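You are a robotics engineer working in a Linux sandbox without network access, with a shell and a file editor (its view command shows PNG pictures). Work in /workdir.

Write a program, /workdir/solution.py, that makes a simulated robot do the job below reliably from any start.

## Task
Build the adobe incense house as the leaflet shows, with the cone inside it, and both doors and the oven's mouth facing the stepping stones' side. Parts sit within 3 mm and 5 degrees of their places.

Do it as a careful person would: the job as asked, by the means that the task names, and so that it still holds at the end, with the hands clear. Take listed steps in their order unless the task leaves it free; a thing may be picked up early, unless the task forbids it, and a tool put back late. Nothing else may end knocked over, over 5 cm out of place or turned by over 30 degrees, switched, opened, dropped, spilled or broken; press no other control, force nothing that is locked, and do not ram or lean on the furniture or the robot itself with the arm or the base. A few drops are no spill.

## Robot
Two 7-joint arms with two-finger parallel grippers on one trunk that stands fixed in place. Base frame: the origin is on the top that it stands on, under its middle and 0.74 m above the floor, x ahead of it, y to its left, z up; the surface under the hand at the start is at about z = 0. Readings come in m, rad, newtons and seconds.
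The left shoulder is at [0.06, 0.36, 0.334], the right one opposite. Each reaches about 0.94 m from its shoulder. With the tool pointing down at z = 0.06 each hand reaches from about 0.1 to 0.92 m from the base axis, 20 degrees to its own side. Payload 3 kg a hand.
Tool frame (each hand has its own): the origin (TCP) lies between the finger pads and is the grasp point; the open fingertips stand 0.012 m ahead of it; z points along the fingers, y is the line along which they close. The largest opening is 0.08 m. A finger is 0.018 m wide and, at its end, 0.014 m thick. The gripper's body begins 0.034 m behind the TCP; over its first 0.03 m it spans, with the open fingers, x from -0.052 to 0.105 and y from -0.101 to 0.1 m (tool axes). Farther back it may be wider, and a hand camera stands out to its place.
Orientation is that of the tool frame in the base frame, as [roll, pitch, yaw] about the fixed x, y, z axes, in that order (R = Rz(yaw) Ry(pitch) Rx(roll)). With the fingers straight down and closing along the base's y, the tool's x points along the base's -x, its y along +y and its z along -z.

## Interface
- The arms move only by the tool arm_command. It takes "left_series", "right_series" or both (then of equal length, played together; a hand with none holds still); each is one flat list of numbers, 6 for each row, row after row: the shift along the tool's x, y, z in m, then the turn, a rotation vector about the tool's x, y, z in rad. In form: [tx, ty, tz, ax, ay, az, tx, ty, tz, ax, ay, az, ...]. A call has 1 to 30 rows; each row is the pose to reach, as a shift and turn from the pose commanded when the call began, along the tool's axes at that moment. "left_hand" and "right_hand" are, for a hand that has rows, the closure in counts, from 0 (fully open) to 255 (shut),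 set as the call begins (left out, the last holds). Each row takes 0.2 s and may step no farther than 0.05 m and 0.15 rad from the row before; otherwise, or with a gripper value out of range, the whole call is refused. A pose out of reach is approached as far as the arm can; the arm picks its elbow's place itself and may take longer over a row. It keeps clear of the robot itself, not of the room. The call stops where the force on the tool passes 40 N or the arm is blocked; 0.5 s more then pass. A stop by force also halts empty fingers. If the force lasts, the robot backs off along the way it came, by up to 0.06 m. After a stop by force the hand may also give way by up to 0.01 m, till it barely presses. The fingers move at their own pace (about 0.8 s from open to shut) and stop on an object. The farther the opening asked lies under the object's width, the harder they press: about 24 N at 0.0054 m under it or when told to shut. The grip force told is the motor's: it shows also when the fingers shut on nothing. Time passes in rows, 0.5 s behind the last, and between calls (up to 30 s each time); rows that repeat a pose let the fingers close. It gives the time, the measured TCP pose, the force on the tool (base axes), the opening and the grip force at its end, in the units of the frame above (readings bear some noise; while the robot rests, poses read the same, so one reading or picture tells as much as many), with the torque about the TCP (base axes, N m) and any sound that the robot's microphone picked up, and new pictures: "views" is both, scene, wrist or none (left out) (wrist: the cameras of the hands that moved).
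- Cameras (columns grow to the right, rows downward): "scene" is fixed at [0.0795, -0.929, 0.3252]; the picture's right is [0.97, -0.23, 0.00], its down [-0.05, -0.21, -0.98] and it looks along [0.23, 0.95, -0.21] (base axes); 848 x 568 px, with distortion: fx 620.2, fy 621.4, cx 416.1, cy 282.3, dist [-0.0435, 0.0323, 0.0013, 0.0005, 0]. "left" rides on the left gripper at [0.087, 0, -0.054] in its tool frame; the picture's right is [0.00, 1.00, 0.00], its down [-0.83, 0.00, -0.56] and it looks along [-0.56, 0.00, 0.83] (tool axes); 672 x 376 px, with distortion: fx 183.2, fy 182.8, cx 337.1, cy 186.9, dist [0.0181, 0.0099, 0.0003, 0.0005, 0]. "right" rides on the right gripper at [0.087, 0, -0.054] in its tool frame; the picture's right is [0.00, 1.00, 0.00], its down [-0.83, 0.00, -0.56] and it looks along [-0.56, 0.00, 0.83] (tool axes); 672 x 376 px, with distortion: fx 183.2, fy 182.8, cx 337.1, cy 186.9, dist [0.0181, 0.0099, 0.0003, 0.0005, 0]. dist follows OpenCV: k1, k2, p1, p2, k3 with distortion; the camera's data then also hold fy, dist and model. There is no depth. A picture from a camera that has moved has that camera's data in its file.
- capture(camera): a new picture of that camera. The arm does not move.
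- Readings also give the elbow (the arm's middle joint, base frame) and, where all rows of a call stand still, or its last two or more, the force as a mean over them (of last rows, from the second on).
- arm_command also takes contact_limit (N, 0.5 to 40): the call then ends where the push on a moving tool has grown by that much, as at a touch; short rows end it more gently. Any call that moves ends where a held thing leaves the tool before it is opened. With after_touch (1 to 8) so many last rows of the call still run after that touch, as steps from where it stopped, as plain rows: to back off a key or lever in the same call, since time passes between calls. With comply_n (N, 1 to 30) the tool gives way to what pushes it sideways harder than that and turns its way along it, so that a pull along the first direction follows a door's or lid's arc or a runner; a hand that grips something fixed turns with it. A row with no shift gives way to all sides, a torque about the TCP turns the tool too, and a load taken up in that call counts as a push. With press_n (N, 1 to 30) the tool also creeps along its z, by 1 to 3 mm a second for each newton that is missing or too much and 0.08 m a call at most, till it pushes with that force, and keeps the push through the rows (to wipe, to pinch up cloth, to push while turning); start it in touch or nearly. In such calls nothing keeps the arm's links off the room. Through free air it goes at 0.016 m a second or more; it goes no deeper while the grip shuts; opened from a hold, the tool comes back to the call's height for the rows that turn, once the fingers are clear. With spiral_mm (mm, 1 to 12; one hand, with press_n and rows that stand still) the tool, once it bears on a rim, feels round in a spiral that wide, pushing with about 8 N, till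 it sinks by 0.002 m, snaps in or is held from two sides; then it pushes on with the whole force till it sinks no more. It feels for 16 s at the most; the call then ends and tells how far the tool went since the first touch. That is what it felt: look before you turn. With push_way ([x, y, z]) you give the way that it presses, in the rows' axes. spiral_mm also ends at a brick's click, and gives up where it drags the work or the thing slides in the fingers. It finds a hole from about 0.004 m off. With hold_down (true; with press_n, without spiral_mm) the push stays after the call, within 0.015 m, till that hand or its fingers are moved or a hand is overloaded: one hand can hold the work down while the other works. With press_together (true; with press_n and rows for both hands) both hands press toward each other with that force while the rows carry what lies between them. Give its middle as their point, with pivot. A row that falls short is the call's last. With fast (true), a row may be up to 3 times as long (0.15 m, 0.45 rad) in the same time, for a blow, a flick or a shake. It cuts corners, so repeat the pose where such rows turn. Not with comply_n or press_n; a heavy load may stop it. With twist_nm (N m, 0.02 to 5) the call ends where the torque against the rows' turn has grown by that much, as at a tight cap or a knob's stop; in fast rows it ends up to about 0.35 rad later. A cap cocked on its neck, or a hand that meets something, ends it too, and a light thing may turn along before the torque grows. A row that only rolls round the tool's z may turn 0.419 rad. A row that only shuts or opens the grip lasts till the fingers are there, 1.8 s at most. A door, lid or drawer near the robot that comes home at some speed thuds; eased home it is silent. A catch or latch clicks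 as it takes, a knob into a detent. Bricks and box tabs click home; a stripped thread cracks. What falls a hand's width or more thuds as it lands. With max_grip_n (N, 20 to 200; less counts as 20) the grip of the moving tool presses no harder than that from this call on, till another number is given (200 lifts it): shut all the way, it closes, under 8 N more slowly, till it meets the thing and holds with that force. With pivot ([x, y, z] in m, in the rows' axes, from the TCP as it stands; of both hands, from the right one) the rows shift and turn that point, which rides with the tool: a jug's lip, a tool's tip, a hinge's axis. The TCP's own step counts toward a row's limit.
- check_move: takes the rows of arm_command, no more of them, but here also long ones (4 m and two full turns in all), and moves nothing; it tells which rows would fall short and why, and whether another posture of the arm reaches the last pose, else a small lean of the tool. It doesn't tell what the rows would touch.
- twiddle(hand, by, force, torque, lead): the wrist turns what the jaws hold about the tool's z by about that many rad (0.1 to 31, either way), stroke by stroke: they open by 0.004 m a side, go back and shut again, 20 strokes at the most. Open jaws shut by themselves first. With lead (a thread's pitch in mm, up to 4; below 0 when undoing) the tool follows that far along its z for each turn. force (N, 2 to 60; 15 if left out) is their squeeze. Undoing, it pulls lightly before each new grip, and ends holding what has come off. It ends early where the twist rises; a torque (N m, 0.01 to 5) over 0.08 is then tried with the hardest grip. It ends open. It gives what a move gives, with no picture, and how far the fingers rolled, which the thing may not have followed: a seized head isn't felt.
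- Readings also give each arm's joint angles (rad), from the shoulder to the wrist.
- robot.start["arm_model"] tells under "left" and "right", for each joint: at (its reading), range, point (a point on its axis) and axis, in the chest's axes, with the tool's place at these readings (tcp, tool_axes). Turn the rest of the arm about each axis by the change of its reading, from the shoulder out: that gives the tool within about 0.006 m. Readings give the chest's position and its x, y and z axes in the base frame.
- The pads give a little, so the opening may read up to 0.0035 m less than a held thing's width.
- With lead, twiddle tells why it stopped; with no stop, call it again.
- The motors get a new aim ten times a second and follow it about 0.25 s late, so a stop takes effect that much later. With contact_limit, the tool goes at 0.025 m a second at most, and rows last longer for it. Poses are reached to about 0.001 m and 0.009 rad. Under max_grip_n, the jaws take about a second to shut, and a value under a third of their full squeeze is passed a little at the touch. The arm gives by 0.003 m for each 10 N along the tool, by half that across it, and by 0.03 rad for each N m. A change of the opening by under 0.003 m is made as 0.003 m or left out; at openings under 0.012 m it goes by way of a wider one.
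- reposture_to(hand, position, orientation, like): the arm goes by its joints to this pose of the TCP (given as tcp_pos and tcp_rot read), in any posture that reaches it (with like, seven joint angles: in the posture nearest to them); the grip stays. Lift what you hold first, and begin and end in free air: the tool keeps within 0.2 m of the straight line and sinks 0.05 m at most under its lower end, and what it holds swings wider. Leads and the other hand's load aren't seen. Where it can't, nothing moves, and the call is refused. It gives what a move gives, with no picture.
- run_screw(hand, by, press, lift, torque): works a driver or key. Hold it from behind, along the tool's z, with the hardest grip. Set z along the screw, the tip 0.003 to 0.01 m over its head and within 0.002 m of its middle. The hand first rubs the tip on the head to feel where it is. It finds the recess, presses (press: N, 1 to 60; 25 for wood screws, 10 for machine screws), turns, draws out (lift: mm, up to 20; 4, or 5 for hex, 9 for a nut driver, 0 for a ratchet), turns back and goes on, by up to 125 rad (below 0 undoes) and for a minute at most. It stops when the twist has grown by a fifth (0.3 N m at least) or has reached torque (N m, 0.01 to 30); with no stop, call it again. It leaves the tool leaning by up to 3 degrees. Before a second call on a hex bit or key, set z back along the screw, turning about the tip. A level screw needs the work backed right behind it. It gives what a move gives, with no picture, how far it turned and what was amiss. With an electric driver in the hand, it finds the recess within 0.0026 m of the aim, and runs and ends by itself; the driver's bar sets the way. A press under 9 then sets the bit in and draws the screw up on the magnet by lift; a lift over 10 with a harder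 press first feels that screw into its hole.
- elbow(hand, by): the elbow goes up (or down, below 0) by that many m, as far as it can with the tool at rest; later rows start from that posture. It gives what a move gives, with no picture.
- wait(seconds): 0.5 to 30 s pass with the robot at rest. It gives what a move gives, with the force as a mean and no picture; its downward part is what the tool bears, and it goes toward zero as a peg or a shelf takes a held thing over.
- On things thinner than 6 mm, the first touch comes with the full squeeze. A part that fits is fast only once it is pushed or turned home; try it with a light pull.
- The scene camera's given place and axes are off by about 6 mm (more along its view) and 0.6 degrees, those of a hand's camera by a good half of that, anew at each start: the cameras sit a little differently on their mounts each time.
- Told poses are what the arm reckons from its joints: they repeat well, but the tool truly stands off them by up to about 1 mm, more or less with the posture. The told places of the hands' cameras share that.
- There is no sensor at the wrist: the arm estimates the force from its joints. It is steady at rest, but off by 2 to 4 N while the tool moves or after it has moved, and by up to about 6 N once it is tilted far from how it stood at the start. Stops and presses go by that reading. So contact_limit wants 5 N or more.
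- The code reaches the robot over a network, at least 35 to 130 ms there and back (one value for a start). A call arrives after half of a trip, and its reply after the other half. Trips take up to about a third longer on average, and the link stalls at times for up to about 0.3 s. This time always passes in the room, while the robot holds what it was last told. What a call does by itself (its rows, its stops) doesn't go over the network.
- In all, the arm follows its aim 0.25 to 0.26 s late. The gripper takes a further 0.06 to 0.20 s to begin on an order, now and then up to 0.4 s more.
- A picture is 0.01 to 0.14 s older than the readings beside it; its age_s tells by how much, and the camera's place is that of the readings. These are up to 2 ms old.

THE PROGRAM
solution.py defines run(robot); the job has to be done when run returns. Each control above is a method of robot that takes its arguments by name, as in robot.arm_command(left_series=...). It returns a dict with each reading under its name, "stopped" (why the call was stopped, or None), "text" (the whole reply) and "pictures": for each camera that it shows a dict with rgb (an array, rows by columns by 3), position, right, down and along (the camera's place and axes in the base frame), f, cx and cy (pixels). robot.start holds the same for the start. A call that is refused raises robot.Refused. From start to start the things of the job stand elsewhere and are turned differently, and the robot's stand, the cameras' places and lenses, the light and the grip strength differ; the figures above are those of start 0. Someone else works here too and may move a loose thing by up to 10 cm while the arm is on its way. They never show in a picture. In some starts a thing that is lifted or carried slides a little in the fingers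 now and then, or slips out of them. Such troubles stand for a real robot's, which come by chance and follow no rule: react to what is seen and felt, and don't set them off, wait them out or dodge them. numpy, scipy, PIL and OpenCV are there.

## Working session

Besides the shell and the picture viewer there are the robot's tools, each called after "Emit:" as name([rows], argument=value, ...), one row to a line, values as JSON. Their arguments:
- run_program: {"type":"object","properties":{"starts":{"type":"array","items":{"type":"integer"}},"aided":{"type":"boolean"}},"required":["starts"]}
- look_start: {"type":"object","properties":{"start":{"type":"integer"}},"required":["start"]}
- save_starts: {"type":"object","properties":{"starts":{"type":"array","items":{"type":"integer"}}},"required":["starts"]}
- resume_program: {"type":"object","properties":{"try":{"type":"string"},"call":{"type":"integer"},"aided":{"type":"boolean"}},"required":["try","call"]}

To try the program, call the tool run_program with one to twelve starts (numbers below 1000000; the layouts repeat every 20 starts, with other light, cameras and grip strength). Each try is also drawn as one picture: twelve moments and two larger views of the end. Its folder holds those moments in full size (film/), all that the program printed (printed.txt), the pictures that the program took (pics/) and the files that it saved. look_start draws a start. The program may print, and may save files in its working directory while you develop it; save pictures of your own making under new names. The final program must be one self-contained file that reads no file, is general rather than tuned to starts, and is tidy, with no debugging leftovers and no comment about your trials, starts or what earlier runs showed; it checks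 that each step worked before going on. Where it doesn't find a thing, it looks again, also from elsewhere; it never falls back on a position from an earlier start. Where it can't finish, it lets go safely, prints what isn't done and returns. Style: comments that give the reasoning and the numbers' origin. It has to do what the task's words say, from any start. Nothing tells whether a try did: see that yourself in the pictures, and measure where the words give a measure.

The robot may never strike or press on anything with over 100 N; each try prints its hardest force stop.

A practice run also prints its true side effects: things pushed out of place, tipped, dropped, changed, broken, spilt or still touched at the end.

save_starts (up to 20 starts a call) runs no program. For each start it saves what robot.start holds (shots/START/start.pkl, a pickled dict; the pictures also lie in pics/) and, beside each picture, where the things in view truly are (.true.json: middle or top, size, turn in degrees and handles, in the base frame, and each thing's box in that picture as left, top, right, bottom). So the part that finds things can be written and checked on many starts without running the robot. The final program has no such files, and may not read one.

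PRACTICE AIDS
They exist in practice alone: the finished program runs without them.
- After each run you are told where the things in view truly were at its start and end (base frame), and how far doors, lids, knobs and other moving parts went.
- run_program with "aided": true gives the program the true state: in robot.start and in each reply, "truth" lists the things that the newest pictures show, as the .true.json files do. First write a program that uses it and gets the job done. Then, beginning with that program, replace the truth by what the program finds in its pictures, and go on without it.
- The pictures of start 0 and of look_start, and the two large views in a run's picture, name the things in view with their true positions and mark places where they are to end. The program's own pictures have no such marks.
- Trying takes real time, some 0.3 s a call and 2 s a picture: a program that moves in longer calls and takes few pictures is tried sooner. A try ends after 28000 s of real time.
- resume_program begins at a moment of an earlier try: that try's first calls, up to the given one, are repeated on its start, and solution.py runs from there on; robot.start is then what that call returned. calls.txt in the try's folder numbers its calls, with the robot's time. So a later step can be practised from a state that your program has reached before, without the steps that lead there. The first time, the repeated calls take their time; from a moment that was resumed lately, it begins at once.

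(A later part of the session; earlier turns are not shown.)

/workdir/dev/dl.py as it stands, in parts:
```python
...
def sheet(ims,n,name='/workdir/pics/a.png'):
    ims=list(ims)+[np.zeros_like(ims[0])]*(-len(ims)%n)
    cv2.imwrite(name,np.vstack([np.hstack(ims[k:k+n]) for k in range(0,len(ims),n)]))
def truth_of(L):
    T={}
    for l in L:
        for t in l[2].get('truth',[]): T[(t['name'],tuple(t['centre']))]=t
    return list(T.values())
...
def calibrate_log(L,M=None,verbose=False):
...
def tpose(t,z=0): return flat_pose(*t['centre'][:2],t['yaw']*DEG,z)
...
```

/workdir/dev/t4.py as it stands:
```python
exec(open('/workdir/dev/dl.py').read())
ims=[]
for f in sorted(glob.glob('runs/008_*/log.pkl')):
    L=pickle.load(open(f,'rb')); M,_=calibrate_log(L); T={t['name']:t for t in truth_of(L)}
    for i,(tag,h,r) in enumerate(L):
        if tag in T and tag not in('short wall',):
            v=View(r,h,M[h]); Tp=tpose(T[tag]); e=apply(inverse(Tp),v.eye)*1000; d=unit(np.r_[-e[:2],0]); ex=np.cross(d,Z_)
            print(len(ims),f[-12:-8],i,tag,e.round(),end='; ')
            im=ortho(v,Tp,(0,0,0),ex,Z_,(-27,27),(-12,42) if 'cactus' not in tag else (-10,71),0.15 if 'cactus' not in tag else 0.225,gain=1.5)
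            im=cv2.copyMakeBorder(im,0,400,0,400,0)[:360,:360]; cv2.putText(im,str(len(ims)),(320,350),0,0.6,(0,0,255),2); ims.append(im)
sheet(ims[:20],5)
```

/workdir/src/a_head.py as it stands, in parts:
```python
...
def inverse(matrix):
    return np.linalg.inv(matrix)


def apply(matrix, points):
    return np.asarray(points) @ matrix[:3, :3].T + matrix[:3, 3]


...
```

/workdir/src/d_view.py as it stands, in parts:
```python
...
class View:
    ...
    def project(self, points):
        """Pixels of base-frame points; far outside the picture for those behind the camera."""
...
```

View /workdir/pics/a.png

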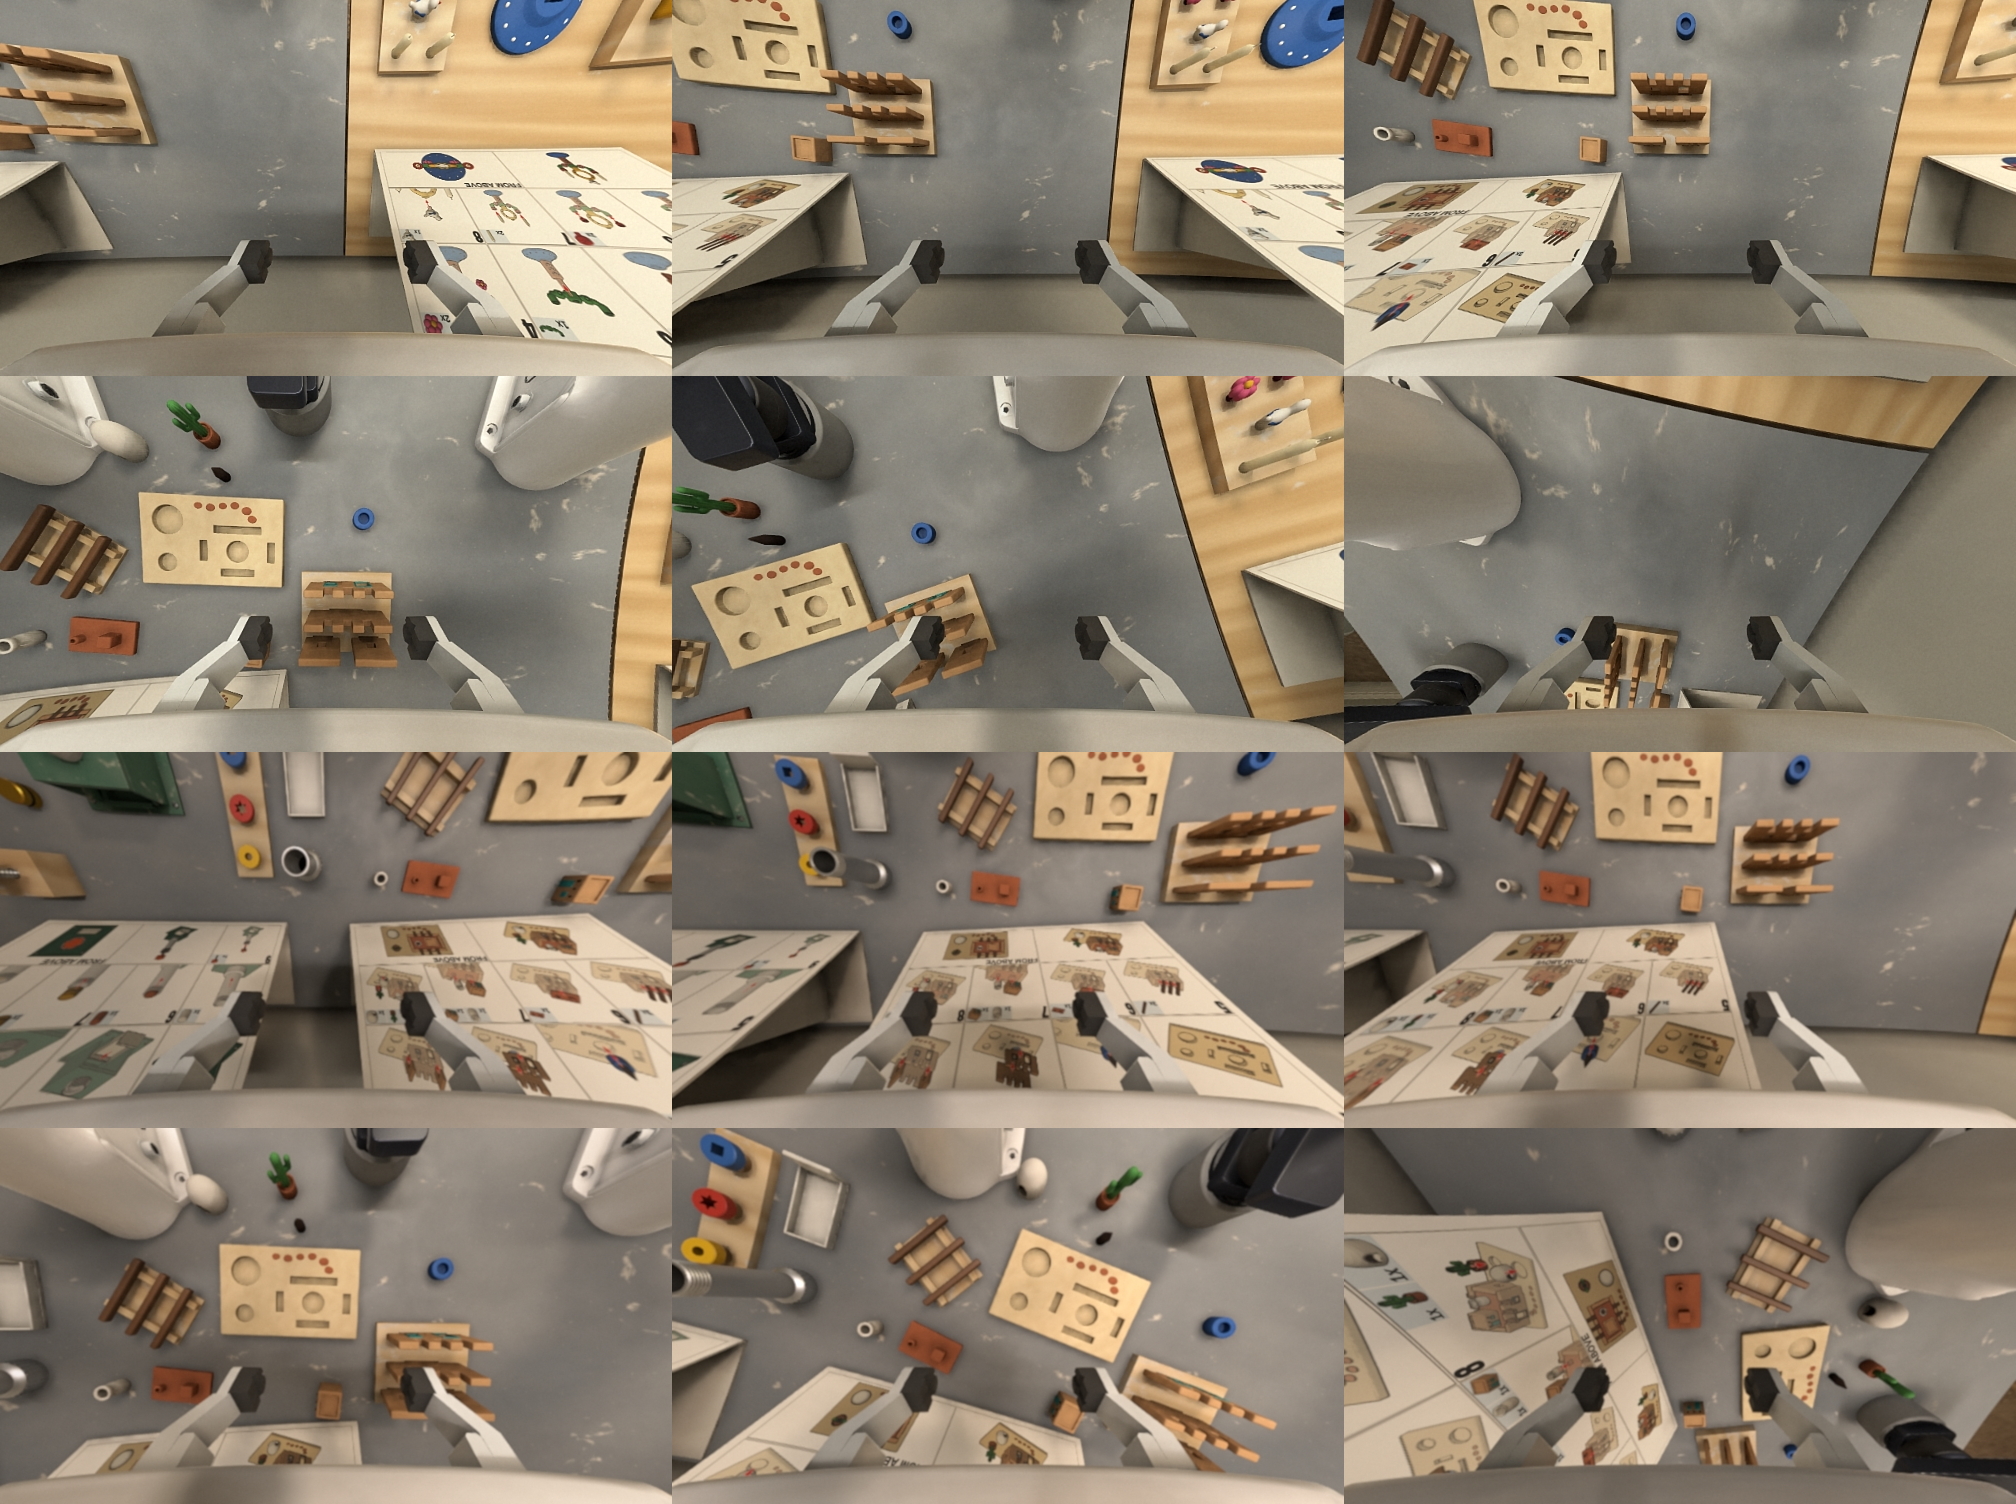

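```bash
cd /workdir && (cat dev/xarm.py; echo "SIDEVIEWS=False"; cat dev/e5.py) > solution.py; python3 dev/t4.py
```

```text
0 art0 18 roof beam [  2. 166.  31.]; 1 art0 19 upper room [60. -2. 59.]; 2 art0 20 incense cone [60. -1. 59.]; 3 art0 21 dome oven [ -1. -59.  59.]; 4 art0 22 clay cactus [ 59.  -1. 100.]; 5 art0 24 flat roof [64. -0. 56.]; 6 art0 25 dome oven [  0. -65.  56.]; 7 art0 26 clay cactus [-1. 65. 42.]; 8 rt10 18 roof beam [-57.  73. 105.]; 9 rt10 19 flat roof [-2. 57. 44.]; 10 rt10 20 upper room [-2. 57. 31.]; 11 rt10 21 incense holder [57.  1. 60.]; 12 rt10 22 incense cone [  1. -57.  75.]; 13 rt10 23 dome oven [ -1.  56. 134.]; 14 rt10 26 upper room [ -0. -69.  42.]; 15 rt10 27 incense cone [ 67.   1. 104.]; 16 rt10 28 dome oven [-69.  -0.  84.]; 17 art4 19 roof beam [ -0. 138.  34.]; 18 art4 20 flat roof [-63.  -1.  46.]; 19 art4 21 incense holder [  2. -63.  61.]; 20 art4 22 incense cone [-1. 63. 35.]; 21 art4 23 clay cactus [-63.  -1.  93.]; 22 art4 26 flat roof [  1. -49.  45.]; 23 art4 27 upper room [-2. 49. 60.]; 24 art4 28 incense holder [-2. 49. 30.]; 
```

Emit:
run_program(starts=[21,23,25,26,28,29,31,32,35,36,37,38], aided=true)

```text
start 21: the program ran to its end; ended at 70 s after 26 calls; force stops 0; side effects: none; picture: runs/009_start21/film.png
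truly, at the start (base frame, m): clay yard plinth middle [0.277, 0.029, 0.007], turned 31.0 degrees; door wall middle [0.361, 0.235, 0.042], turned -90.0 degrees; plain wall middle [0.405, 0.235, 0.042], turned -90.0 degrees; short wall middle [0.449, 0.271, 0.042], turned -90.0 degrees; short wall middle [0.449, 0.199, 0.042], turned -90.0 degrees; roof beam middle [0.174, -0.149, 0.019], turned 30.0 degrees; roof beam middle [0.193, -0.182, 0.019], turned 30.0 degrees; roof beam middle [0.213, -0.215, 0.019], turned 30.0 degrees; flat roof middle [0.515, -0.305, 0.011], turned -92.0 degrees; upper room middle [0.417, 0.375, 0.016], turned 34.0 degrees; chimney pot middle [0.371, -0.157, 0.013], turned 161.0 degrees; incense holder middle [0.244, 0.258, 0.008], turned -85.0 degrees; incense cone middle [0.256, 0.187, 0.016], turned -19.0 degrees; dome oven middle [0.445, -0.168, 0.02], turned -54.0 degrees; clay cactus middle [0.312, -0.208, 0.034], turned 108.0 degrees; adobe house leaflet middle [0.639, 0.032, 0.133], turned -91.0 degrees
truly, at the end (base frame, m): clay yard plinth middle [0.277, 0.029, 0.007], turned 31.0 degrees; door wall middle [0.361, 0.235, 0.042], turned -90.0 degrees; plain wall middle [0.405, 0.235, 0.042], turned -90.0 degrees; short wall middle [0.449, 0.271, 0.042], turned -90.0 degrees; short wall middle [0.449, 0.199, 0.042], turned -90.0 degrees; roof beam middle [0.174, -0.149, 0.019], turned 30.0 degrees; roof beam middle [0.193, -0.182, 0.019], turned 30.0 degrees; roof beam middle [0.213, -0.215, 0.019], turned 30.0 degrees; flat roof middle [0.515, -0.305, 0.011], turned -92.0 degrees; upper room middle [0.417, 0.375, 0.016], turned 34.0 degrees; chimney pot middle [0.371, -0.157, 0.013], turned 161.0 degrees; incense holder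 middle [0.244, 0.258, 0.008], turned -85.0 degrees; incense cone middle [0.256, 0.187, 0.016], turned -19.0 degrees; dome oven middle [0.445, -0.168, 0.02], turned -54.0 degrees; clay cactus middle [0.312, -0.208, 0.034], turned 108.0 degrees; extruder leaflet middle [0.634, -0.625, 0.133], turned -90.0 degrees

start 23: the program ran to its end; ended at 69 s after 26 calls; force stops 0; side effects: none; picture: runs/009_start23/film.png
truly, at the start (base frame, m): clay yard plinth middle [0.214, -0.023, 0.007], turned 86.0 degrees; door wall middle [0.383, 0.113, 0.042], turned -118.0 degrees; plain wall middle [0.422, 0.093, 0.042], turned -118.0 degrees; short wall middle [0.477, 0.104, 0.042], turned -118.0 degrees; short wall middle [0.444, 0.04, 0.042], turned -118.0 degrees; roof beam middle [0.226, -0.22, 0.019], turned -2.0 degrees; roof beam middle [0.225, -0.258, 0.019], turned -2.0 degrees; roof beam middle [0.224, -0.296, 0.019], turned -2.0 degrees; flat roof middle [0.368, -0.269, 0.011], turned 122.0 degrees; upper room middle [0.356, -0.062, 0.016], turned 116.0 degrees; chimney pot middle [0.241, 0.176, 0.013], turned -112.0 degrees; incense holder middle [0.125, 0.151, 0.008], turned -124.0 degrees; incense cone middle [0.312, 0.276, 0.016], turned -41.0 degrees; dome oven middle [0.475, -0.065, 0.02], turned -42.0 degrees; clay cactus middle [0.406, -0.161, 0.034], turned 39.0 degrees; adobe house leaflet middle [0.635, -0.114, 0.133], turned -89.0 degrees
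truly, at the end (base frame, m): clay yard plinth middle [0.214, -0.023, 0.007], turned 86.0 degrees; door wall middle [0.383, 0.113, 0.042], turned -118.0 degrees; plain wall middle [0.422, 0.093, 0.042], turned -118.0 degrees; short wall middle [0.477, 0.104, 0.042], turned -118.0 degrees; short wall middle [0.444, 0.04, 0.042], turned -118.0 degrees; roof beam middle [0.226, -0.22, 0.019], turned -2.0 degrees; roof beam middle [0.225, -0.258, 0.019], turned -2.0 degrees; roof beam middle [0.224, -0.296, 0.019], turned -2.0 degrees; flat roof middle [0.368, -0.269, 0.011], turned 122.0 degrees; upper room middle [0.356, -0.062, 0.016], turned 116.0 degrees; chimney pot middle [0.241, 0.176, 0.013], turned -112.0 degrees; incense holder middle [0.125, 0.151, 0.008], turned -124.0 degrees; incense cone middle [0.312, 0.276, 0.016], turned -41.0 degrees; dome oven middle [0.475, -0.065, 0.02], turned -42.0 degrees; clay cactus middle [0.406, -0.161, 0.034], turned 39.0 degrees; candle middle [0.347, 0.661, 0.04], turned -90.0 degrees

start 25: the program ran to its end; ended at 71 s after 26 calls; force stops 0; side effects: none; picture: runs/009_start25/film.png
truly, at the start (base frame, m): clay yard plinth middle [0.294, -0.002, 0.007], turned -92.0 degrees; plain wall middle [0.291, 0.268, 0.042], turned -86.0 degrees; short wall middle [0.332, 0.307, 0.042], turned -86.0 degrees; short wall middle [0.337, 0.235, 0.042], turned -86.0 degrees; roof beam middle [0.265, -0.145, 0.019], turned 2.0 degrees; roof beam middle [0.267, -0.183, 0.019], turned 2.0 degrees; roof beam middle [0.268, -0.221, 0.019], turned 2.0 degrees; flat roof middle [0.456, -0.203, 0.011], turned 101.0 degrees; upper room middle [0.407, 0.22, 0.016], turned -83.0 degrees; chimney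 pot middle [0.448, -0.032, 0.013], turned -1.0 degrees; incense cone middle [0.513, 0.291, 0.016], turned -75.0 degrees; dome oven middle [0.413, 0.039, 0.02], turned -19.0 degrees; clay cactus middle [0.32, -0.273, 0.034], turned 10.0 degrees; adobe house leaflet middle [0.632, -0.008, 0.133], turned -92.0 degrees; slotted drying block middle [0.291, 0.268, 0.008], turned -86.0 degrees; extruder barrel middle [0.435, -0.37, 0.05], turned -90.0 degrees
truly, at the end (base frame, m): clay yard plinth middle [0.294, -0.002, 0.007], turned -92.0 degrees; door wall middle [0.247, 0.264, 0.042], turned -86.0 degrees; plain wall middle [0.291, 0.268, 0.042], turned -86.0 degrees; short wall middle [0.332, 0.307, 0.042], turned -86.0 degrees; short wall middle [0.337, 0.235, 0.042], turned -86.0 degrees; roof beam middle [0.265, -0.145, 0.019], turned 2.0 degrees; roof beam middle [0.267, -0.183, 0.019], turned 2.0 degrees; roof beam middle [0.268, -0.221, 0.019], turned 2.0 degrees; flat roof middle [0.456, -0.203, 0.011], turned 101.0 degrees; upper room middle [0.407, 0.22, 0.016], turned -83.0 degrees; chimney pot middle [0.448, -0.032, 0.013], turned -1.0 degrees; incense holder middle [0.142, 0.112, 0.008], turned -7.0 degrees; incense cone middle [0.513, 0.291, 0.016], turned -75.0 degrees; dome oven middle [0.413, 0.039, 0.02], turned -19.0 degrees; clay cactus middle [0.32, -0.273, 0.034], turned 10.0 degrees; extruder leaflet middle [0.634, -0.625, 0.133], turned -90.0 degrees

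start 26: the program ran to its end; ended at 71 s after 26 calls; force stops 0; side effects: none; picture: runs/009_start26/film.png
truly, at the start (base frame, m): clay yard plinth middle [0.318, 0.036, 0.007], turned -86.0 degrees; door wall middle [0.347, 0.234, 0.042], turned -86.0 degrees; plain wall middle [0.391, 0.237, 0.042], turned -86.0 degrees; short wall middle [0.433, 0.275, 0.042], turned -86.0 degrees; short wall middle [0.437, 0.203, 0.042], turned -86.0 degrees; roof beam middle [0.131, -0.159, 0.019], turned 36.0 degrees; roof beam middle [0.153, -0.19, 0.019], turned 36.0 degrees; roof beam middle [0.175, -0.221, 0.019], turned 36.0 degrees; flat roof middle [0.433, -0.206, 0.011], turned -171.0 degrees; upper room middle [0.201, 0.294, 0.016], turned -70.0 degrees; chimney pot middle [0.385, -0.303, 0.013], turned -47.0 degrees; incense holder middle [0.442, 0.387, 0.008], turned 138.0 degrees; dome oven middle [0.438, 0.004, 0.02], turned -161.0 degrees; clay cactus middle [0.454, -0.137, 0.034], turned 150.0 degrees; adobe house leaflet middle [0.634, 0.02, 0.133], turned -90.0 degrees; slotted drying block middle [0.391, 0.237, 0.008], turned -86.0 degrees
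truly, at the end (base frame, m): clay yard plinth middle [0.318, 0.036, 0.007], turned -86.0 degrees; door wall middle [0.347, 0.234, 0.042], turned -86.0 degrees; plain wall middle [0.391, 0.237, 0.042], turned -86.0 degrees; short wall middle [0.433, 0.275, 0.042], turned -86.0 degrees; short wall middle [0.437, 0.203, 0.042], turned -86.0 degrees; roof beam middle [0.131, -0.159, 0.019], turned 36.0 degrees; roof beam middle [0.153, -0.19, 0.019], turned 36.0 degrees; roof beam middle [0.175, -0.221, 0.019], turned 36.0 degrees; flat roof middle [0.433, -0.206, 0.011], turned -171.0 degrees; upper room middle [0.201, 0.294, 0.016], turned -70.0 degrees; chimney pot middle [0.385, -0.303, 0.013], turned -47.0 degrees; incense holder middle [0.442, 0.387, 0.008], turned 138.0 degrees; incense cone middle [0.165, 0.002, 0.016], turned -164.0 degrees; dome oven middle [0.438, 0.004, 0.02], turned -161.0 degrees; clay cactus middle [0.454, -0.137, 0.034], turned 150.0 degrees; candle middle [0.347, 0.709, 0.04], turned -90.0 degrees

start 28: the program ran to its end; ended at 69 s after 26 calls; force stops 0; side effects: none; picture: runs/009_start28/film.png
truly, at the start (base frame, m): clay yard plinth middle [0.276, -0.017, 0.007], turned 19.0 degrees; door wall middle [0.268, 0.274, 0.042], turned -99.0 degrees; plain wall middle [0.312, 0.268, 0.042], turned -99.0 degrees; short wall middle [0.361, 0.297, 0.042], turned -99.0 degrees; short wall middle [0.35, 0.226, 0.042], turned -99.0 degrees; roof beam middle [0.297, -0.174, 0.019], turned 5.0 degrees; roof beam middle [0.3, -0.212, 0.019], turned 5.0 degrees; roof beam middle [0.304, -0.249, 0.019], turned 5.0 degrees; flat roof middle [0.449, -0.169, 0.011], turned -102.0 degrees; upper room middle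 [0.241, 0.149, 0.016], turned 0.0 degrees; chimney pot middle [0.469, -0.079, 0.013], turned -24.0 degrees; incense holder middle [0.337, 0.426, 0.008], turned -77.0 degrees; incense cone middle [0.43, 0.247, 0.016], turned -131.0 degrees; dome oven middle [0.446, 0.102, 0.02], turned -125.0 degrees; clay cactus middle [0.088, -0.151, 0.034], turned 44.0 degrees; adobe house leaflet middle [0.617, -0.048, 0.133], turned -84.0 degrees
truly, at the end (base frame, m): clay yard plinth middle [0.276, -0.017, 0.007], turned 19.0 degrees; door wall middle [0.268, 0.274, 0.042], turned -99.0 degrees; plain wall middle [0.312, 0.268, 0.042], turned -99.0 degrees; short wall middle [0.361, 0.297, 0.042], turned -99.0 degrees; short wall middle [0.35, 0.226, 0.042], turned -99.0 degrees; roof beam middle [0.297, -0.174, 0.019], turned 5.0 degrees; roof beam middle [0.3, -0.212, 0.019], turned 5.0 degrees; roof beam middle [0.304, -0.249, 0.019], turned 5.0 degrees; flat roof middle [0.449, -0.169, 0.011], turned -102.0 degrees; upper room middle [0.241, 0.149, 0.016], turned 0.0 degrees; chimney pot middle [0.469, -0.079, 0.013], turned -24.0 degrees; incense holder middle [0.337, 0.426, 0.008], turned -77.0 degrees; incense cone middle [0.43, 0.247, 0.016], turned -131.0 degrees; dome oven middle [0.446, 0.102, 0.02], turned -125.0 degrees; clay cactus middle [0.088, -0.151, 0.034], turned 44.0 degrees; extruder leaflet middle [0.634, -0.625, 0.133], turned -90.0 degrees

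start 29: the program ran to its end; ended at 70 s after 26 calls; force stops 0; side effects: none; picture: runs/009_start29/film.png
truly, at the start (base frame, m): clay yard plinth middle [0.263, -0.086, 0.007], turned -70.0 degrees; door wall middle [0.385, 0.151, 0.042], turned -69.0 degrees; plain wall middle [0.426, 0.167, 0.042], turned -69.0 degrees; short wall middle [0.455, 0.216, 0.042], turned -69.0 degrees; short wall middle [0.48, 0.148, 0.042], turned -69.0 degrees; roof beam middle [0.301, -0.249, 0.019], turned -4.0 degrees; roof beam middle [0.299, -0.287, 0.019], turned -4.0 degrees; roof beam middle [0.296, -0.325, 0.019], turned -4.0 degrees; flat roof middle [0.435, -0.166, 0.011], turned 149.0 degrees; upper room middle [0.282, 0.214, 0.016], turned -48.0 degrees; chimney pot middle [0.31, 0.135, 0.013], turned 35.0 degrees; incense holder middle [0.41, -0.075, 0.008], turned -61.0 degrees; incense cone middle [0.46, -0.023, 0.016], turned -139.0 degrees; dome oven middle [0.324, -0.386, 0.02], turned -170.0 degrees; clay cactus middle [0.438, -0.274, 0.034], turned 38.0 degrees; adobe house leaflet middle [0.633, -0.091, 0.133], turned -92.0 degrees
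truly, at the end (base frame, m): clay yard plinth middle [0.263, -0.086, 0.007], turned -70.0 degrees; door wall middle [0.385, 0.151, 0.042], turned -69.0 degrees; plain wall middle [0.426, 0.167, 0.042], turned -69.0 degrees; short wall middle [0.455, 0.216, 0.042], turned -69.0 degrees; short wall middle [0.48, 0.148, 0.042], turned -69.0 degrees; roof beam middle [0.301, -0.249, 0.019], turned -4.0 degrees; roof beam middle [0.299, -0.287, 0.019], turned -4.0 degrees; roof beam middle [0.296, -0.325, 0.019], turned -4.0 degrees; flat roof middle [0.435, -0.166, 0.011], turned 149.0 degrees; upper room middle [0.282, 0.214, 0.016], turned -48.0 degrees; chimney pot middle [0.31, 0.135, 0.013], turned 35.0 degrees; incense holder middle [0.41, -0.075, 0.008], turned -61.0 degrees; incense cone middle [0.46, -0.023, 0.016], turned -139.0 degrees; dome oven middle [0.324, -0.386, 0.02], turned -170.0 degrees; clay cactus middle [0.438, -0.274, 0.034], turned 38.0 degrees; star die middle [0.36, -0.56, 0.023], turned -90.0 degrees

start 31: the program ran to its end; ended at 71 s after 26 calls; force stops 0; side effects: none; picture: runs/009_start31/film.png
truly, at the start (base frame, m): clay yard plinth middle [0.192, -0.044, 0.007], turned -176.0 degrees; door wall middle [0.38, 0.164, 0.042], turned -105.0 degrees; plain wall middle [0.423, 0.153, 0.042], turned -105.0 degrees; short wall middle [0.475, 0.177, 0.042], turned -105.0 degrees; short wall middle [0.457, 0.107, 0.042], turned -105.0 degrees; roof beam middle [0.216, -0.21, 0.019], turned 18.0 degrees; roof beam middle [0.228, -0.246, 0.019], turned 18.0 degrees; roof beam middle [0.24, -0.282, 0.019], turned 18.0 degrees; flat roof middle [0.448, -0.183, 0.011], turned -128.0 degrees; upper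 room middle [0.368, -0.073, 0.016], turned 115.0 degrees; chimney pot middle [0.332, -0.013, 0.013], turned 4.0 degrees; incense holder middle [0.306, 0.166, 0.008], turned 12.0 degrees; incense cone middle [0.533, 0.225, 0.016], turned 168.0 degrees; dome oven middle [0.433, 0.024, 0.02], turned 144.0 degrees; clay cactus middle [0.477, -0.089, 0.034], turned 107.0 degrees; adobe house leaflet middle [0.642, -0.046, 0.133], turned -90.0 degrees
truly, at the end (base frame, m): clay yard plinth middle [0.192, -0.044, 0.007], turned -176.0 degrees; door wall middle [0.38, 0.164, 0.042], turned -105.0 degrees; plain wall middle [0.423, 0.153, 0.042], turned -105.0 degrees; short wall middle [0.475, 0.177, 0.042], turned -105.0 degrees; short wall middle [0.457, 0.107, 0.042], turned -105.0 degrees; roof beam middle [0.216, -0.21, 0.019], turned 18.0 degrees; roof beam middle [0.228, -0.246, 0.019], turned 18.0 degrees; roof beam middle [0.24, -0.282, 0.019], turned 18.0 degrees; flat roof middle [0.448, -0.183, 0.011], turned -128.0 degrees; upper room middle [0.368, -0.073, 0.016], turned 115.0 degrees; chimney pot middle [0.332, -0.013, 0.013], turned 4.0 degrees; incense holder middle [0.306, 0.166, 0.008], turned 12.0 degrees; incense cone middle [0.533, 0.225, 0.016], turned 168.0 degrees; dome oven middle [0.433, 0.024, 0.02], turned 144.0 degrees; clay cactus middle [0.477, -0.089, 0.034], turned 107.0 degrees; candle middle [0.347, 0.661, 0.04], turned -90.0 degrees

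start 32: the program ran to its end; ended at 72 s after 26 calls; force stops 0; side effects: none; picture: runs/009_start32/film.png
truly, at the start (base frame, m): clay yard plinth middle [0.303, -0.084, 0.007], turned -95.0 degrees; door wall middle [0.369, 0.14, 0.042], turned -98.0 degrees; plain wall middle [0.413, 0.134, 0.042], turned -98.0 degrees; short wall middle [0.462, 0.163, 0.042], turned -98.0 degrees; short wall middle [0.451, 0.092, 0.042], turned -98.0 degrees; roof beam middle [0.234, -0.266, 0.019], turned 27.0 degrees; roof beam middle [0.251, -0.3, 0.019], turned 27.0 degrees; roof beam middle [0.268, -0.334, 0.019], turned 27.0 degrees; flat roof middle [0.425, -0.376, 0.011], turned 8.0 degrees; chimney pot middle [0.471, -0.192, 0.013], turned -150.0 degrees; incense holder middle [0.29, 0.067, 0.008], turned 76.0 degrees; dome oven middle [0.43, -0.096, 0.02], turned 35.0 degrees; clay cactus middle [0.416, -0.251, 0.034], turned -13.0 degrees; slotted drying block middle [0.413, 0.134, 0.008], turned -98.0 degrees; adobe house leaflet middle [0.622, -0.107, 0.133], turned -87.0 degrees; extruder barrel middle [0.435, -0.47, 0.05], turned -90.0 degrees
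truly, at the end (base frame, m): clay yard plinth middle [0.303, -0.084, 0.007], turned -95.0 degrees; door wall middle [0.369, 0.14, 0.042], turned -98.0 degrees; plain wall middle [0.413, 0.134, 0.042], turned -98.0 degrees; short wall middle [0.462, 0.163, 0.042], turned -98.0 degrees; short wall middle [0.451, 0.092, 0.042], turned -98.0 degrees; roof beam middle [0.234, -0.266, 0.019], turned 27.0 degrees; roof beam middle [0.251, -0.3, 0.019], turned 27.0 degrees; roof beam middle [0.268, -0.334, 0.019], turned 27.0 degrees; flat roof middle [0.425, -0.376, 0.011], turned 8.0 degrees; upper room middle [0.178, -0.012, 0.016], turned 35.0 degrees; chimney pot middle [0.471, -0.192, 0.013], turned -150.0 degrees; incense holder middle [0.29, 0.067, 0.008], turned 76.0 degrees; dome oven middle [0.43, -0.096, 0.02], turned 35.0 degrees; clay cactus middle [0.416, -0.251, 0.034], turned -13.0 degrees; star die middle [0.36, -0.56, 0.023], turned -90.0 degrees; coil die middle [0.424, -0.56, 0.023], turned -90.0 degrees

start 35: the program ran to its end; ended at 71 s after 26 calls; force stops 0; side effects: none; picture: runs/009_start35/film.png
truly, at the start (base frame, m): clay yard plinth middle [0.258, 0.008, 0.007], turned -103.0 degrees; door wall middle [0.262, 0.224, 0.042], turned -79.0 degrees; plain wall middle [0.305, 0.233, 0.042], turned -79.0 degrees; short wall middle [0.341, 0.277, 0.042], turned -79.0 degrees; short wall middle [0.355, 0.207, 0.042], turned -79.0 degrees; roof beam middle [0.169, -0.152, 0.019], turned -11.0 degrees; roof beam middle [0.162, -0.19, 0.019], turned -11.0 degrees; roof beam middle [0.154, -0.227, 0.019], turned -11.0 degrees; flat roof middle [0.3, -0.177, 0.011], turned -90.0 degrees; upper room middle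 [0.173, 0.168, 0.016], turned 109.0 degrees; chimney pot middle [0.396, -0.011, 0.013], turned -115.0 degrees; incense holder middle [0.071, 0.219, 0.008], turned -59.0 degrees; incense cone middle [0.246, 0.349, 0.016], turned 22.0 degrees; dome oven middle [0.38, -0.209, 0.02], turned 169.0 degrees; clay cactus middle [0.317, -0.275, 0.034], turned -145.0 degrees; adobe house leaflet middle [0.543, 0.037, 0.133], turned -90.0 degrees
truly, at the end (base frame, m): clay yard plinth middle [0.258, 0.008, 0.007], turned -103.0 degrees; door wall middle [0.262, 0.224, 0.042], turned -79.0 degrees; plain wall middle [0.305, 0.233, 0.042], turned -79.0 degrees; short wall middle [0.341, 0.277, 0.042], turned -79.0 degrees; short wall middle [0.355, 0.207, 0.042], turned -79.0 degrees; roof beam middle [0.169, -0.152, 0.019], turned -11.0 degrees; roof beam middle [0.162, -0.19, 0.019], turned -11.0 degrees; roof beam middle [0.154, -0.227, 0.019], turned -11.0 degrees; flat roof middle [0.3, -0.177, 0.011], turned -90.0 degrees; upper room middle [0.173, 0.168, 0.016], turned 109.0 degrees; chimney pot middle [0.396, -0.011, 0.013], turned -115.0 degrees; incense holder middle [0.071, 0.219, 0.008], turned -59.0 degrees; incense cone middle [0.246, 0.349, 0.016], turned 22.0 degrees; dome oven middle [0.38, -0.209, 0.02], turned 169.0 degrees; clay cactus middle [0.317, -0.275, 0.034], turned -145.0 degrees; extruder leaflet middle [0.534, -0.625, 0.133], turned -90.0 degrees

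start 36: the program ran to its end; ended at 69 s after 26 calls; force stops 0; side effects: none; picture: runs/009_start36/film.png
truly, at the start (base frame, m): clay yard plinth middle [0.247, -0.026, 0.007], turned -1.0 degrees; door wall middle [0.388, 0.279, 0.042], turned -121.0 degrees; plain wall middle [0.426, 0.256, 0.042], turned -121.0 degrees; short wall middle [0.482, 0.264, 0.042], turned -121.0 degrees; short wall middle [0.445, 0.202, 0.042], turned -121.0 degrees; roof beam middle [0.287, -0.173, 0.019], turned -19.0 degrees; roof beam middle [0.275, -0.209, 0.019], turned -19.0 degrees; roof beam middle [0.262, -0.244, 0.019], turned -19.0 degrees; flat roof middle [0.414, -0.215, 0.011], turned -22.0 degrees; upper room middle [0.281, 0.244, 0.016], turned -57.0 degrees; chimney pot middle [0.486, 0.009, 0.013], turned 98.0 degrees; incense holder middle [0.499, -0.069, 0.008], turned -22.0 degrees; incense cone middle [0.269, 0.144, 0.016], turned 69.0 degrees; dome oven middle [0.393, 0.107, 0.02], turned -67.0 degrees; clay cactus middle [0.409, -0.048, 0.034], turned -159.0 degrees; adobe house leaflet middle [0.639, 0.019, 0.133], turned -91.0 degrees
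truly, at the end (base frame, m): clay yard plinth middle [0.247, -0.026, 0.007], turned -1.0 degrees; door wall middle [0.388, 0.279, 0.042], turned -121.0 degrees; plain wall middle [0.426, 0.256, 0.042], turned -121.0 degrees; short wall middle [0.482, 0.264, 0.042], turned -121.0 degrees; short wall middle [0.445, 0.202, 0.042], turned -121.0 degrees; roof beam middle [0.287, -0.173, 0.019], turned -19.0 degrees; roof beam middle [0.275, -0.209, 0.019], turned -19.0 degrees; roof beam middle [0.262, -0.244, 0.019], turned -19.0 degrees; flat roof middle [0.414, -0.215, 0.011], turned -22.0 degrees; upper room middle [0.281, 0.244, 0.016], turned -57.0 degrees; chimney pot middle [0.486, 0.009, 0.013], turned 98.0 degrees; incense holder middle [0.499, -0.069, 0.008], turned -22.0 degrees; incense cone middle [0.269, 0.144, 0.016], turned 69.0 degrees; dome oven middle [0.393, 0.107, 0.02], turned -67.0 degrees; clay cactus middle [0.409, -0.048, 0.034], turned -159.0 degrees; candle middle [0.347, 0.709, 0.04], turned -90.0 degrees

start 37: the program ran to its end; ended at 70 s after 26 calls; force stops 0; side effects: none; picture: runs/009_start37/film.png
truly, at the start (base frame, m): clay yard plinth middle [0.303, -0.1, 0.007], turned -89.0 degrees; door wall middle [0.301, 0.181, 0.042], turned -70.0 degrees; plain wall middle [0.343, 0.196, 0.042], turned -70.0 degrees; short wall middle [0.372, 0.245, 0.042], turned -70.0 degrees; short wall middle [0.396, 0.177, 0.042], turned -70.0 degrees; roof beam middle [0.352, -0.287, 0.019], turned 15.0 degrees; roof beam middle [0.361, -0.324, 0.019], turned 15.0 degrees; roof beam middle [0.371, -0.36, 0.019], turned 15.0 degrees; flat roof middle [0.495, -0.364, 0.011], turned 23.0 degrees; upper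 room middle [0.121, 0.027, 0.016], turned 150.0 degrees; chimney pot middle [0.129, -0.204, 0.013], turned -16.0 degrees; incense holder middle [0.202, 0.067, 0.008], turned 94.0 degrees; incense cone middle [0.234, 0.208, 0.016], turned 101.0 degrees; dome oven middle [0.425, -0.037, 0.02], turned -70.0 degrees; clay cactus middle [0.476, -0.135, 0.034], turned -65.0 degrees; adobe house leaflet middle [0.625, -0.075, 0.133], turned -87.0 degrees
truly, at the end (base frame, m): clay yard plinth middle [0.303, -0.1, 0.007], turned -89.0 degrees; door wall middle [0.301, 0.181, 0.042], turned -70.0 degrees; plain wall middle [0.343, 0.196, 0.042], turned -70.0 degrees; short wall middle [0.372, 0.245, 0.042], turned -70.0 degrees; short wall middle [0.396, 0.177, 0.042], turned -70.0 degrees; roof beam middle [0.352, -0.287, 0.019], turned 15.0 degrees; roof beam middle [0.361, -0.324, 0.019], turned 15.0 degrees; roof beam middle [0.371, -0.36, 0.019], turned 15.0 degrees; flat roof middle [0.495, -0.364, 0.011], turned 23.0 degrees; upper room middle [0.121, 0.027, 0.016], turned 150.0 degrees; chimney pot middle [0.129, -0.204, 0.013], turned -16.0 degrees; incense holder middle [0.202, 0.067, 0.008], turned 94.0 degrees; incense cone middle [0.234, 0.208, 0.016], turned 101.0 degrees; dome oven middle [0.425, -0.037, 0.02], turned -70.0 degrees; clay cactus middle [0.476, -0.135, 0.034], turned -65.0 degrees; candle middle [0.347, 0.661, 0.04], turned -90.0 degrees

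start 38: the program ran to its end; ended at 70 s after 26 calls; force stops 0; side effects: none; picture: runs/009_start38/film.png
truly, at the start (base frame, m): clay yard plinth middle [0.225, -0.057, 0.007], turned 74.0 degrees; door wall middle [0.365, 0.146, 0.042], turned -53.0 degrees; plain wall middle [0.4, 0.172, 0.042], turned -53.0 degrees; short wall middle [0.414, 0.227, 0.042], turned -53.0 degrees; short wall middle [0.457, 0.17, 0.042], turned -53.0 degrees; roof beam middle [0.283, -0.27, 0.019], turned 34.0 degrees; roof beam middle [0.304, -0.302, 0.019], turned 34.0 degrees; roof beam middle [0.326, -0.333, 0.019], turned 34.0 degrees; flat roof middle [0.461, -0.209, 0.011], turned 64.0 degrees; upper room middle [0.439, -0.104, 0.016], turned 46.0 degrees; chimney pot middle [0.25, 0.094, 0.013], turned -68.0 degrees; incense holder middle [0.369, -0.078, 0.008], turned -104.0 degrees; incense cone middle [0.259, 0.18, 0.016], turned -13.0 degrees; dome oven middle [0.46, -0.015, 0.02], turned -82.0 degrees; clay cactus middle [0.441, -0.326, 0.034], turned 35.0 degrees; adobe house leaflet middle [0.641, -0.023, 0.133], turned -90.0 degrees
truly, at the end (base frame, m): clay yard plinth middle [0.225, -0.057, 0.007], turned 74.0 degrees; door wall middle [0.365, 0.146, 0.042], turned -53.0 degrees; plain wall middle [0.4, 0.172, 0.042], turned -53.0 degrees; short wall middle [0.414, 0.227, 0.042], turned -53.0 degrees; short wall middle [0.457, 0.17, 0.042], turned -53.0 degrees; roof beam middle [0.283, -0.27, 0.019], turned 34.0 degrees; roof beam middle [0.304, -0.302, 0.019], turned 34.0 degrees; roof beam middle [0.326, -0.333, 0.019], turned 34.0 degrees; flat roof middle [0.461, -0.209, 0.011], turned 64.0 degrees; upper room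 middle [0.439, -0.104, 0.016], turned 46.0 degrees; chimney pot middle [0.25, 0.094, 0.013], turned -68.0 degrees; incense holder middle [0.369, -0.078, 0.008], turned -104.0 degrees; incense cone middle [0.259, 0.18, 0.016], turned -13.0 degrees; dome oven middle [0.46, -0.015, 0.02], turned -82.0 degrees; clay cactus middle [0.441, -0.326, 0.034], turned 35.0 degrees; candle middle [0.347, 0.661, 0.04], turned -90.0 degrees
```

View /workdir/pics/a.png

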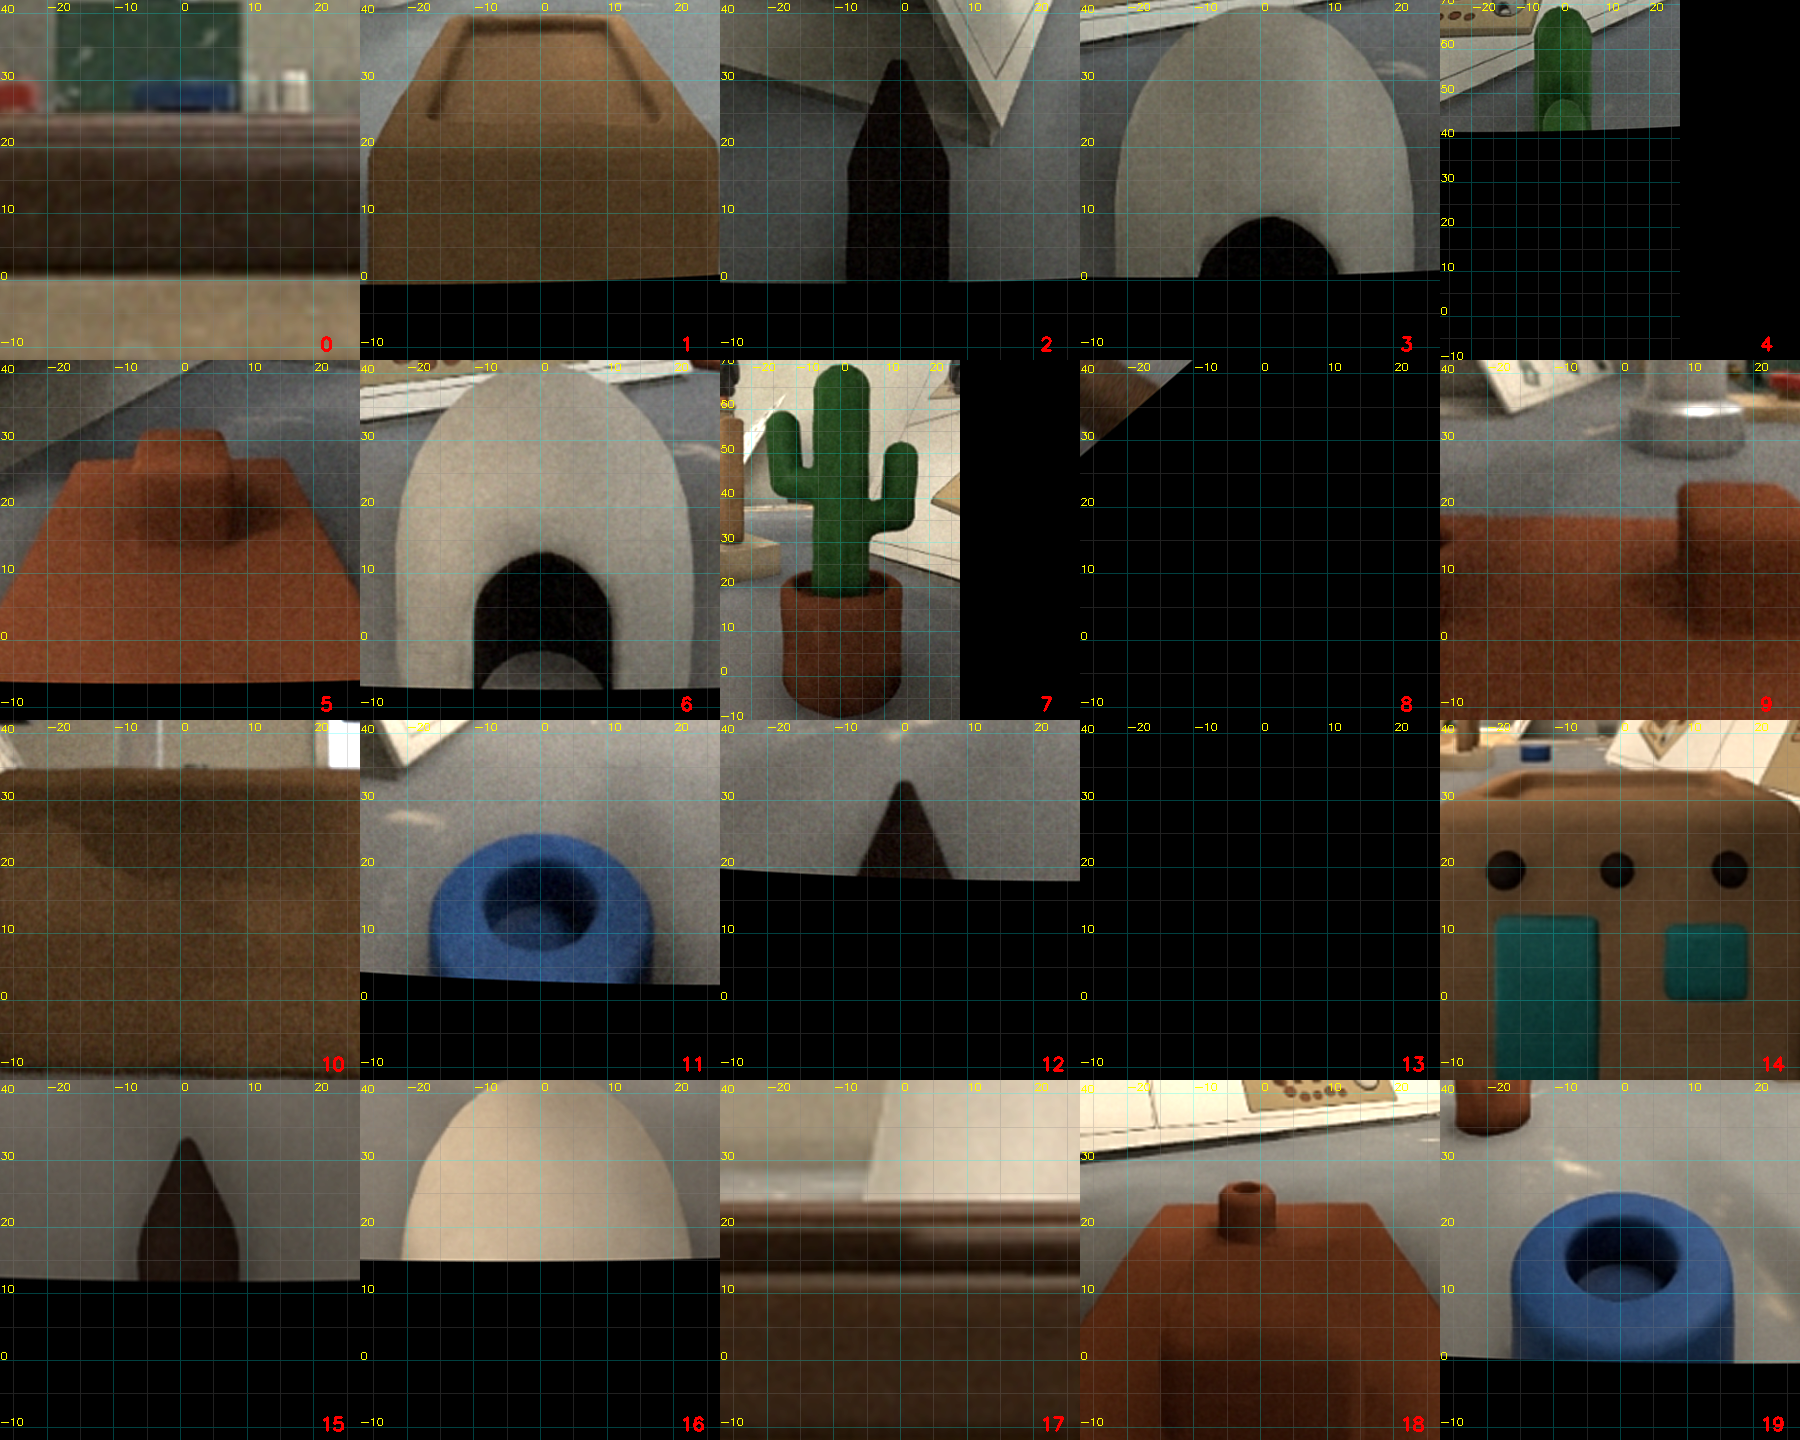

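```bash
cd /workdir && cat > dev/t6.py <<'E'
exec(open('/workdir/dev/dl.py').read())
L=pickle.load(open('runs/006_start1/log.pkl','rb')); M,_=calibrate_log(L,verbose=True); T={t['name']:t for t in truth_of(L)}
ims=[]
for i,(tag,h,r) in enumerate(L):
    if h not in r['pictures']: continue
    if tag in('flat roof','chimney pot','upper room'):
        v=View(r,h,M[h]); Tp=tpose(T[tag]); e=apply(inverse(Tp),v.eye)*1000; print(i,tag,h,e.round())
        c=v.project(apply(Tp,[0,0,0.012])); s=4 if tag=='flat roof' else 6
        im=cv2.resize(cv2.getRectSubPix(np.ascontiguousarray(v.rgb[...,::-1]),(480//s,480//s),tuple(c)),None,fx=s,fy=s,interpolation=cv2.INTER_CUBIC)
        ims.append(np.clip(im*1.4,0,255).astype('uint8'))
sheet(ims,4)
E
python3 dev/t6.py
```

```text
left [-0.94  4.04 -2.33  0.06  0.03 -0.14] [-0.51  0.69 -0.15  0.06 -0.02  0.17] 1938.0 1.0
right [-0.02  0.89 -1.9   0.45  0.05  0.06] [ 0.19  0.95  0.19  0.03 -0.06  0.06] 1404.0 1.0
21 upper room left [-73.  -0.  72.]
22 upper room left [72. -0. 73.]
23 upper room left [-1. 66. 69.]
42 flat roof right [-158. -112.  152.]
45 chimney pot right [-95.  -1.  80.]
46 chimney pot right [57.  1. 54.]
47 chimney pot right [-1. 90. 78.]
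```

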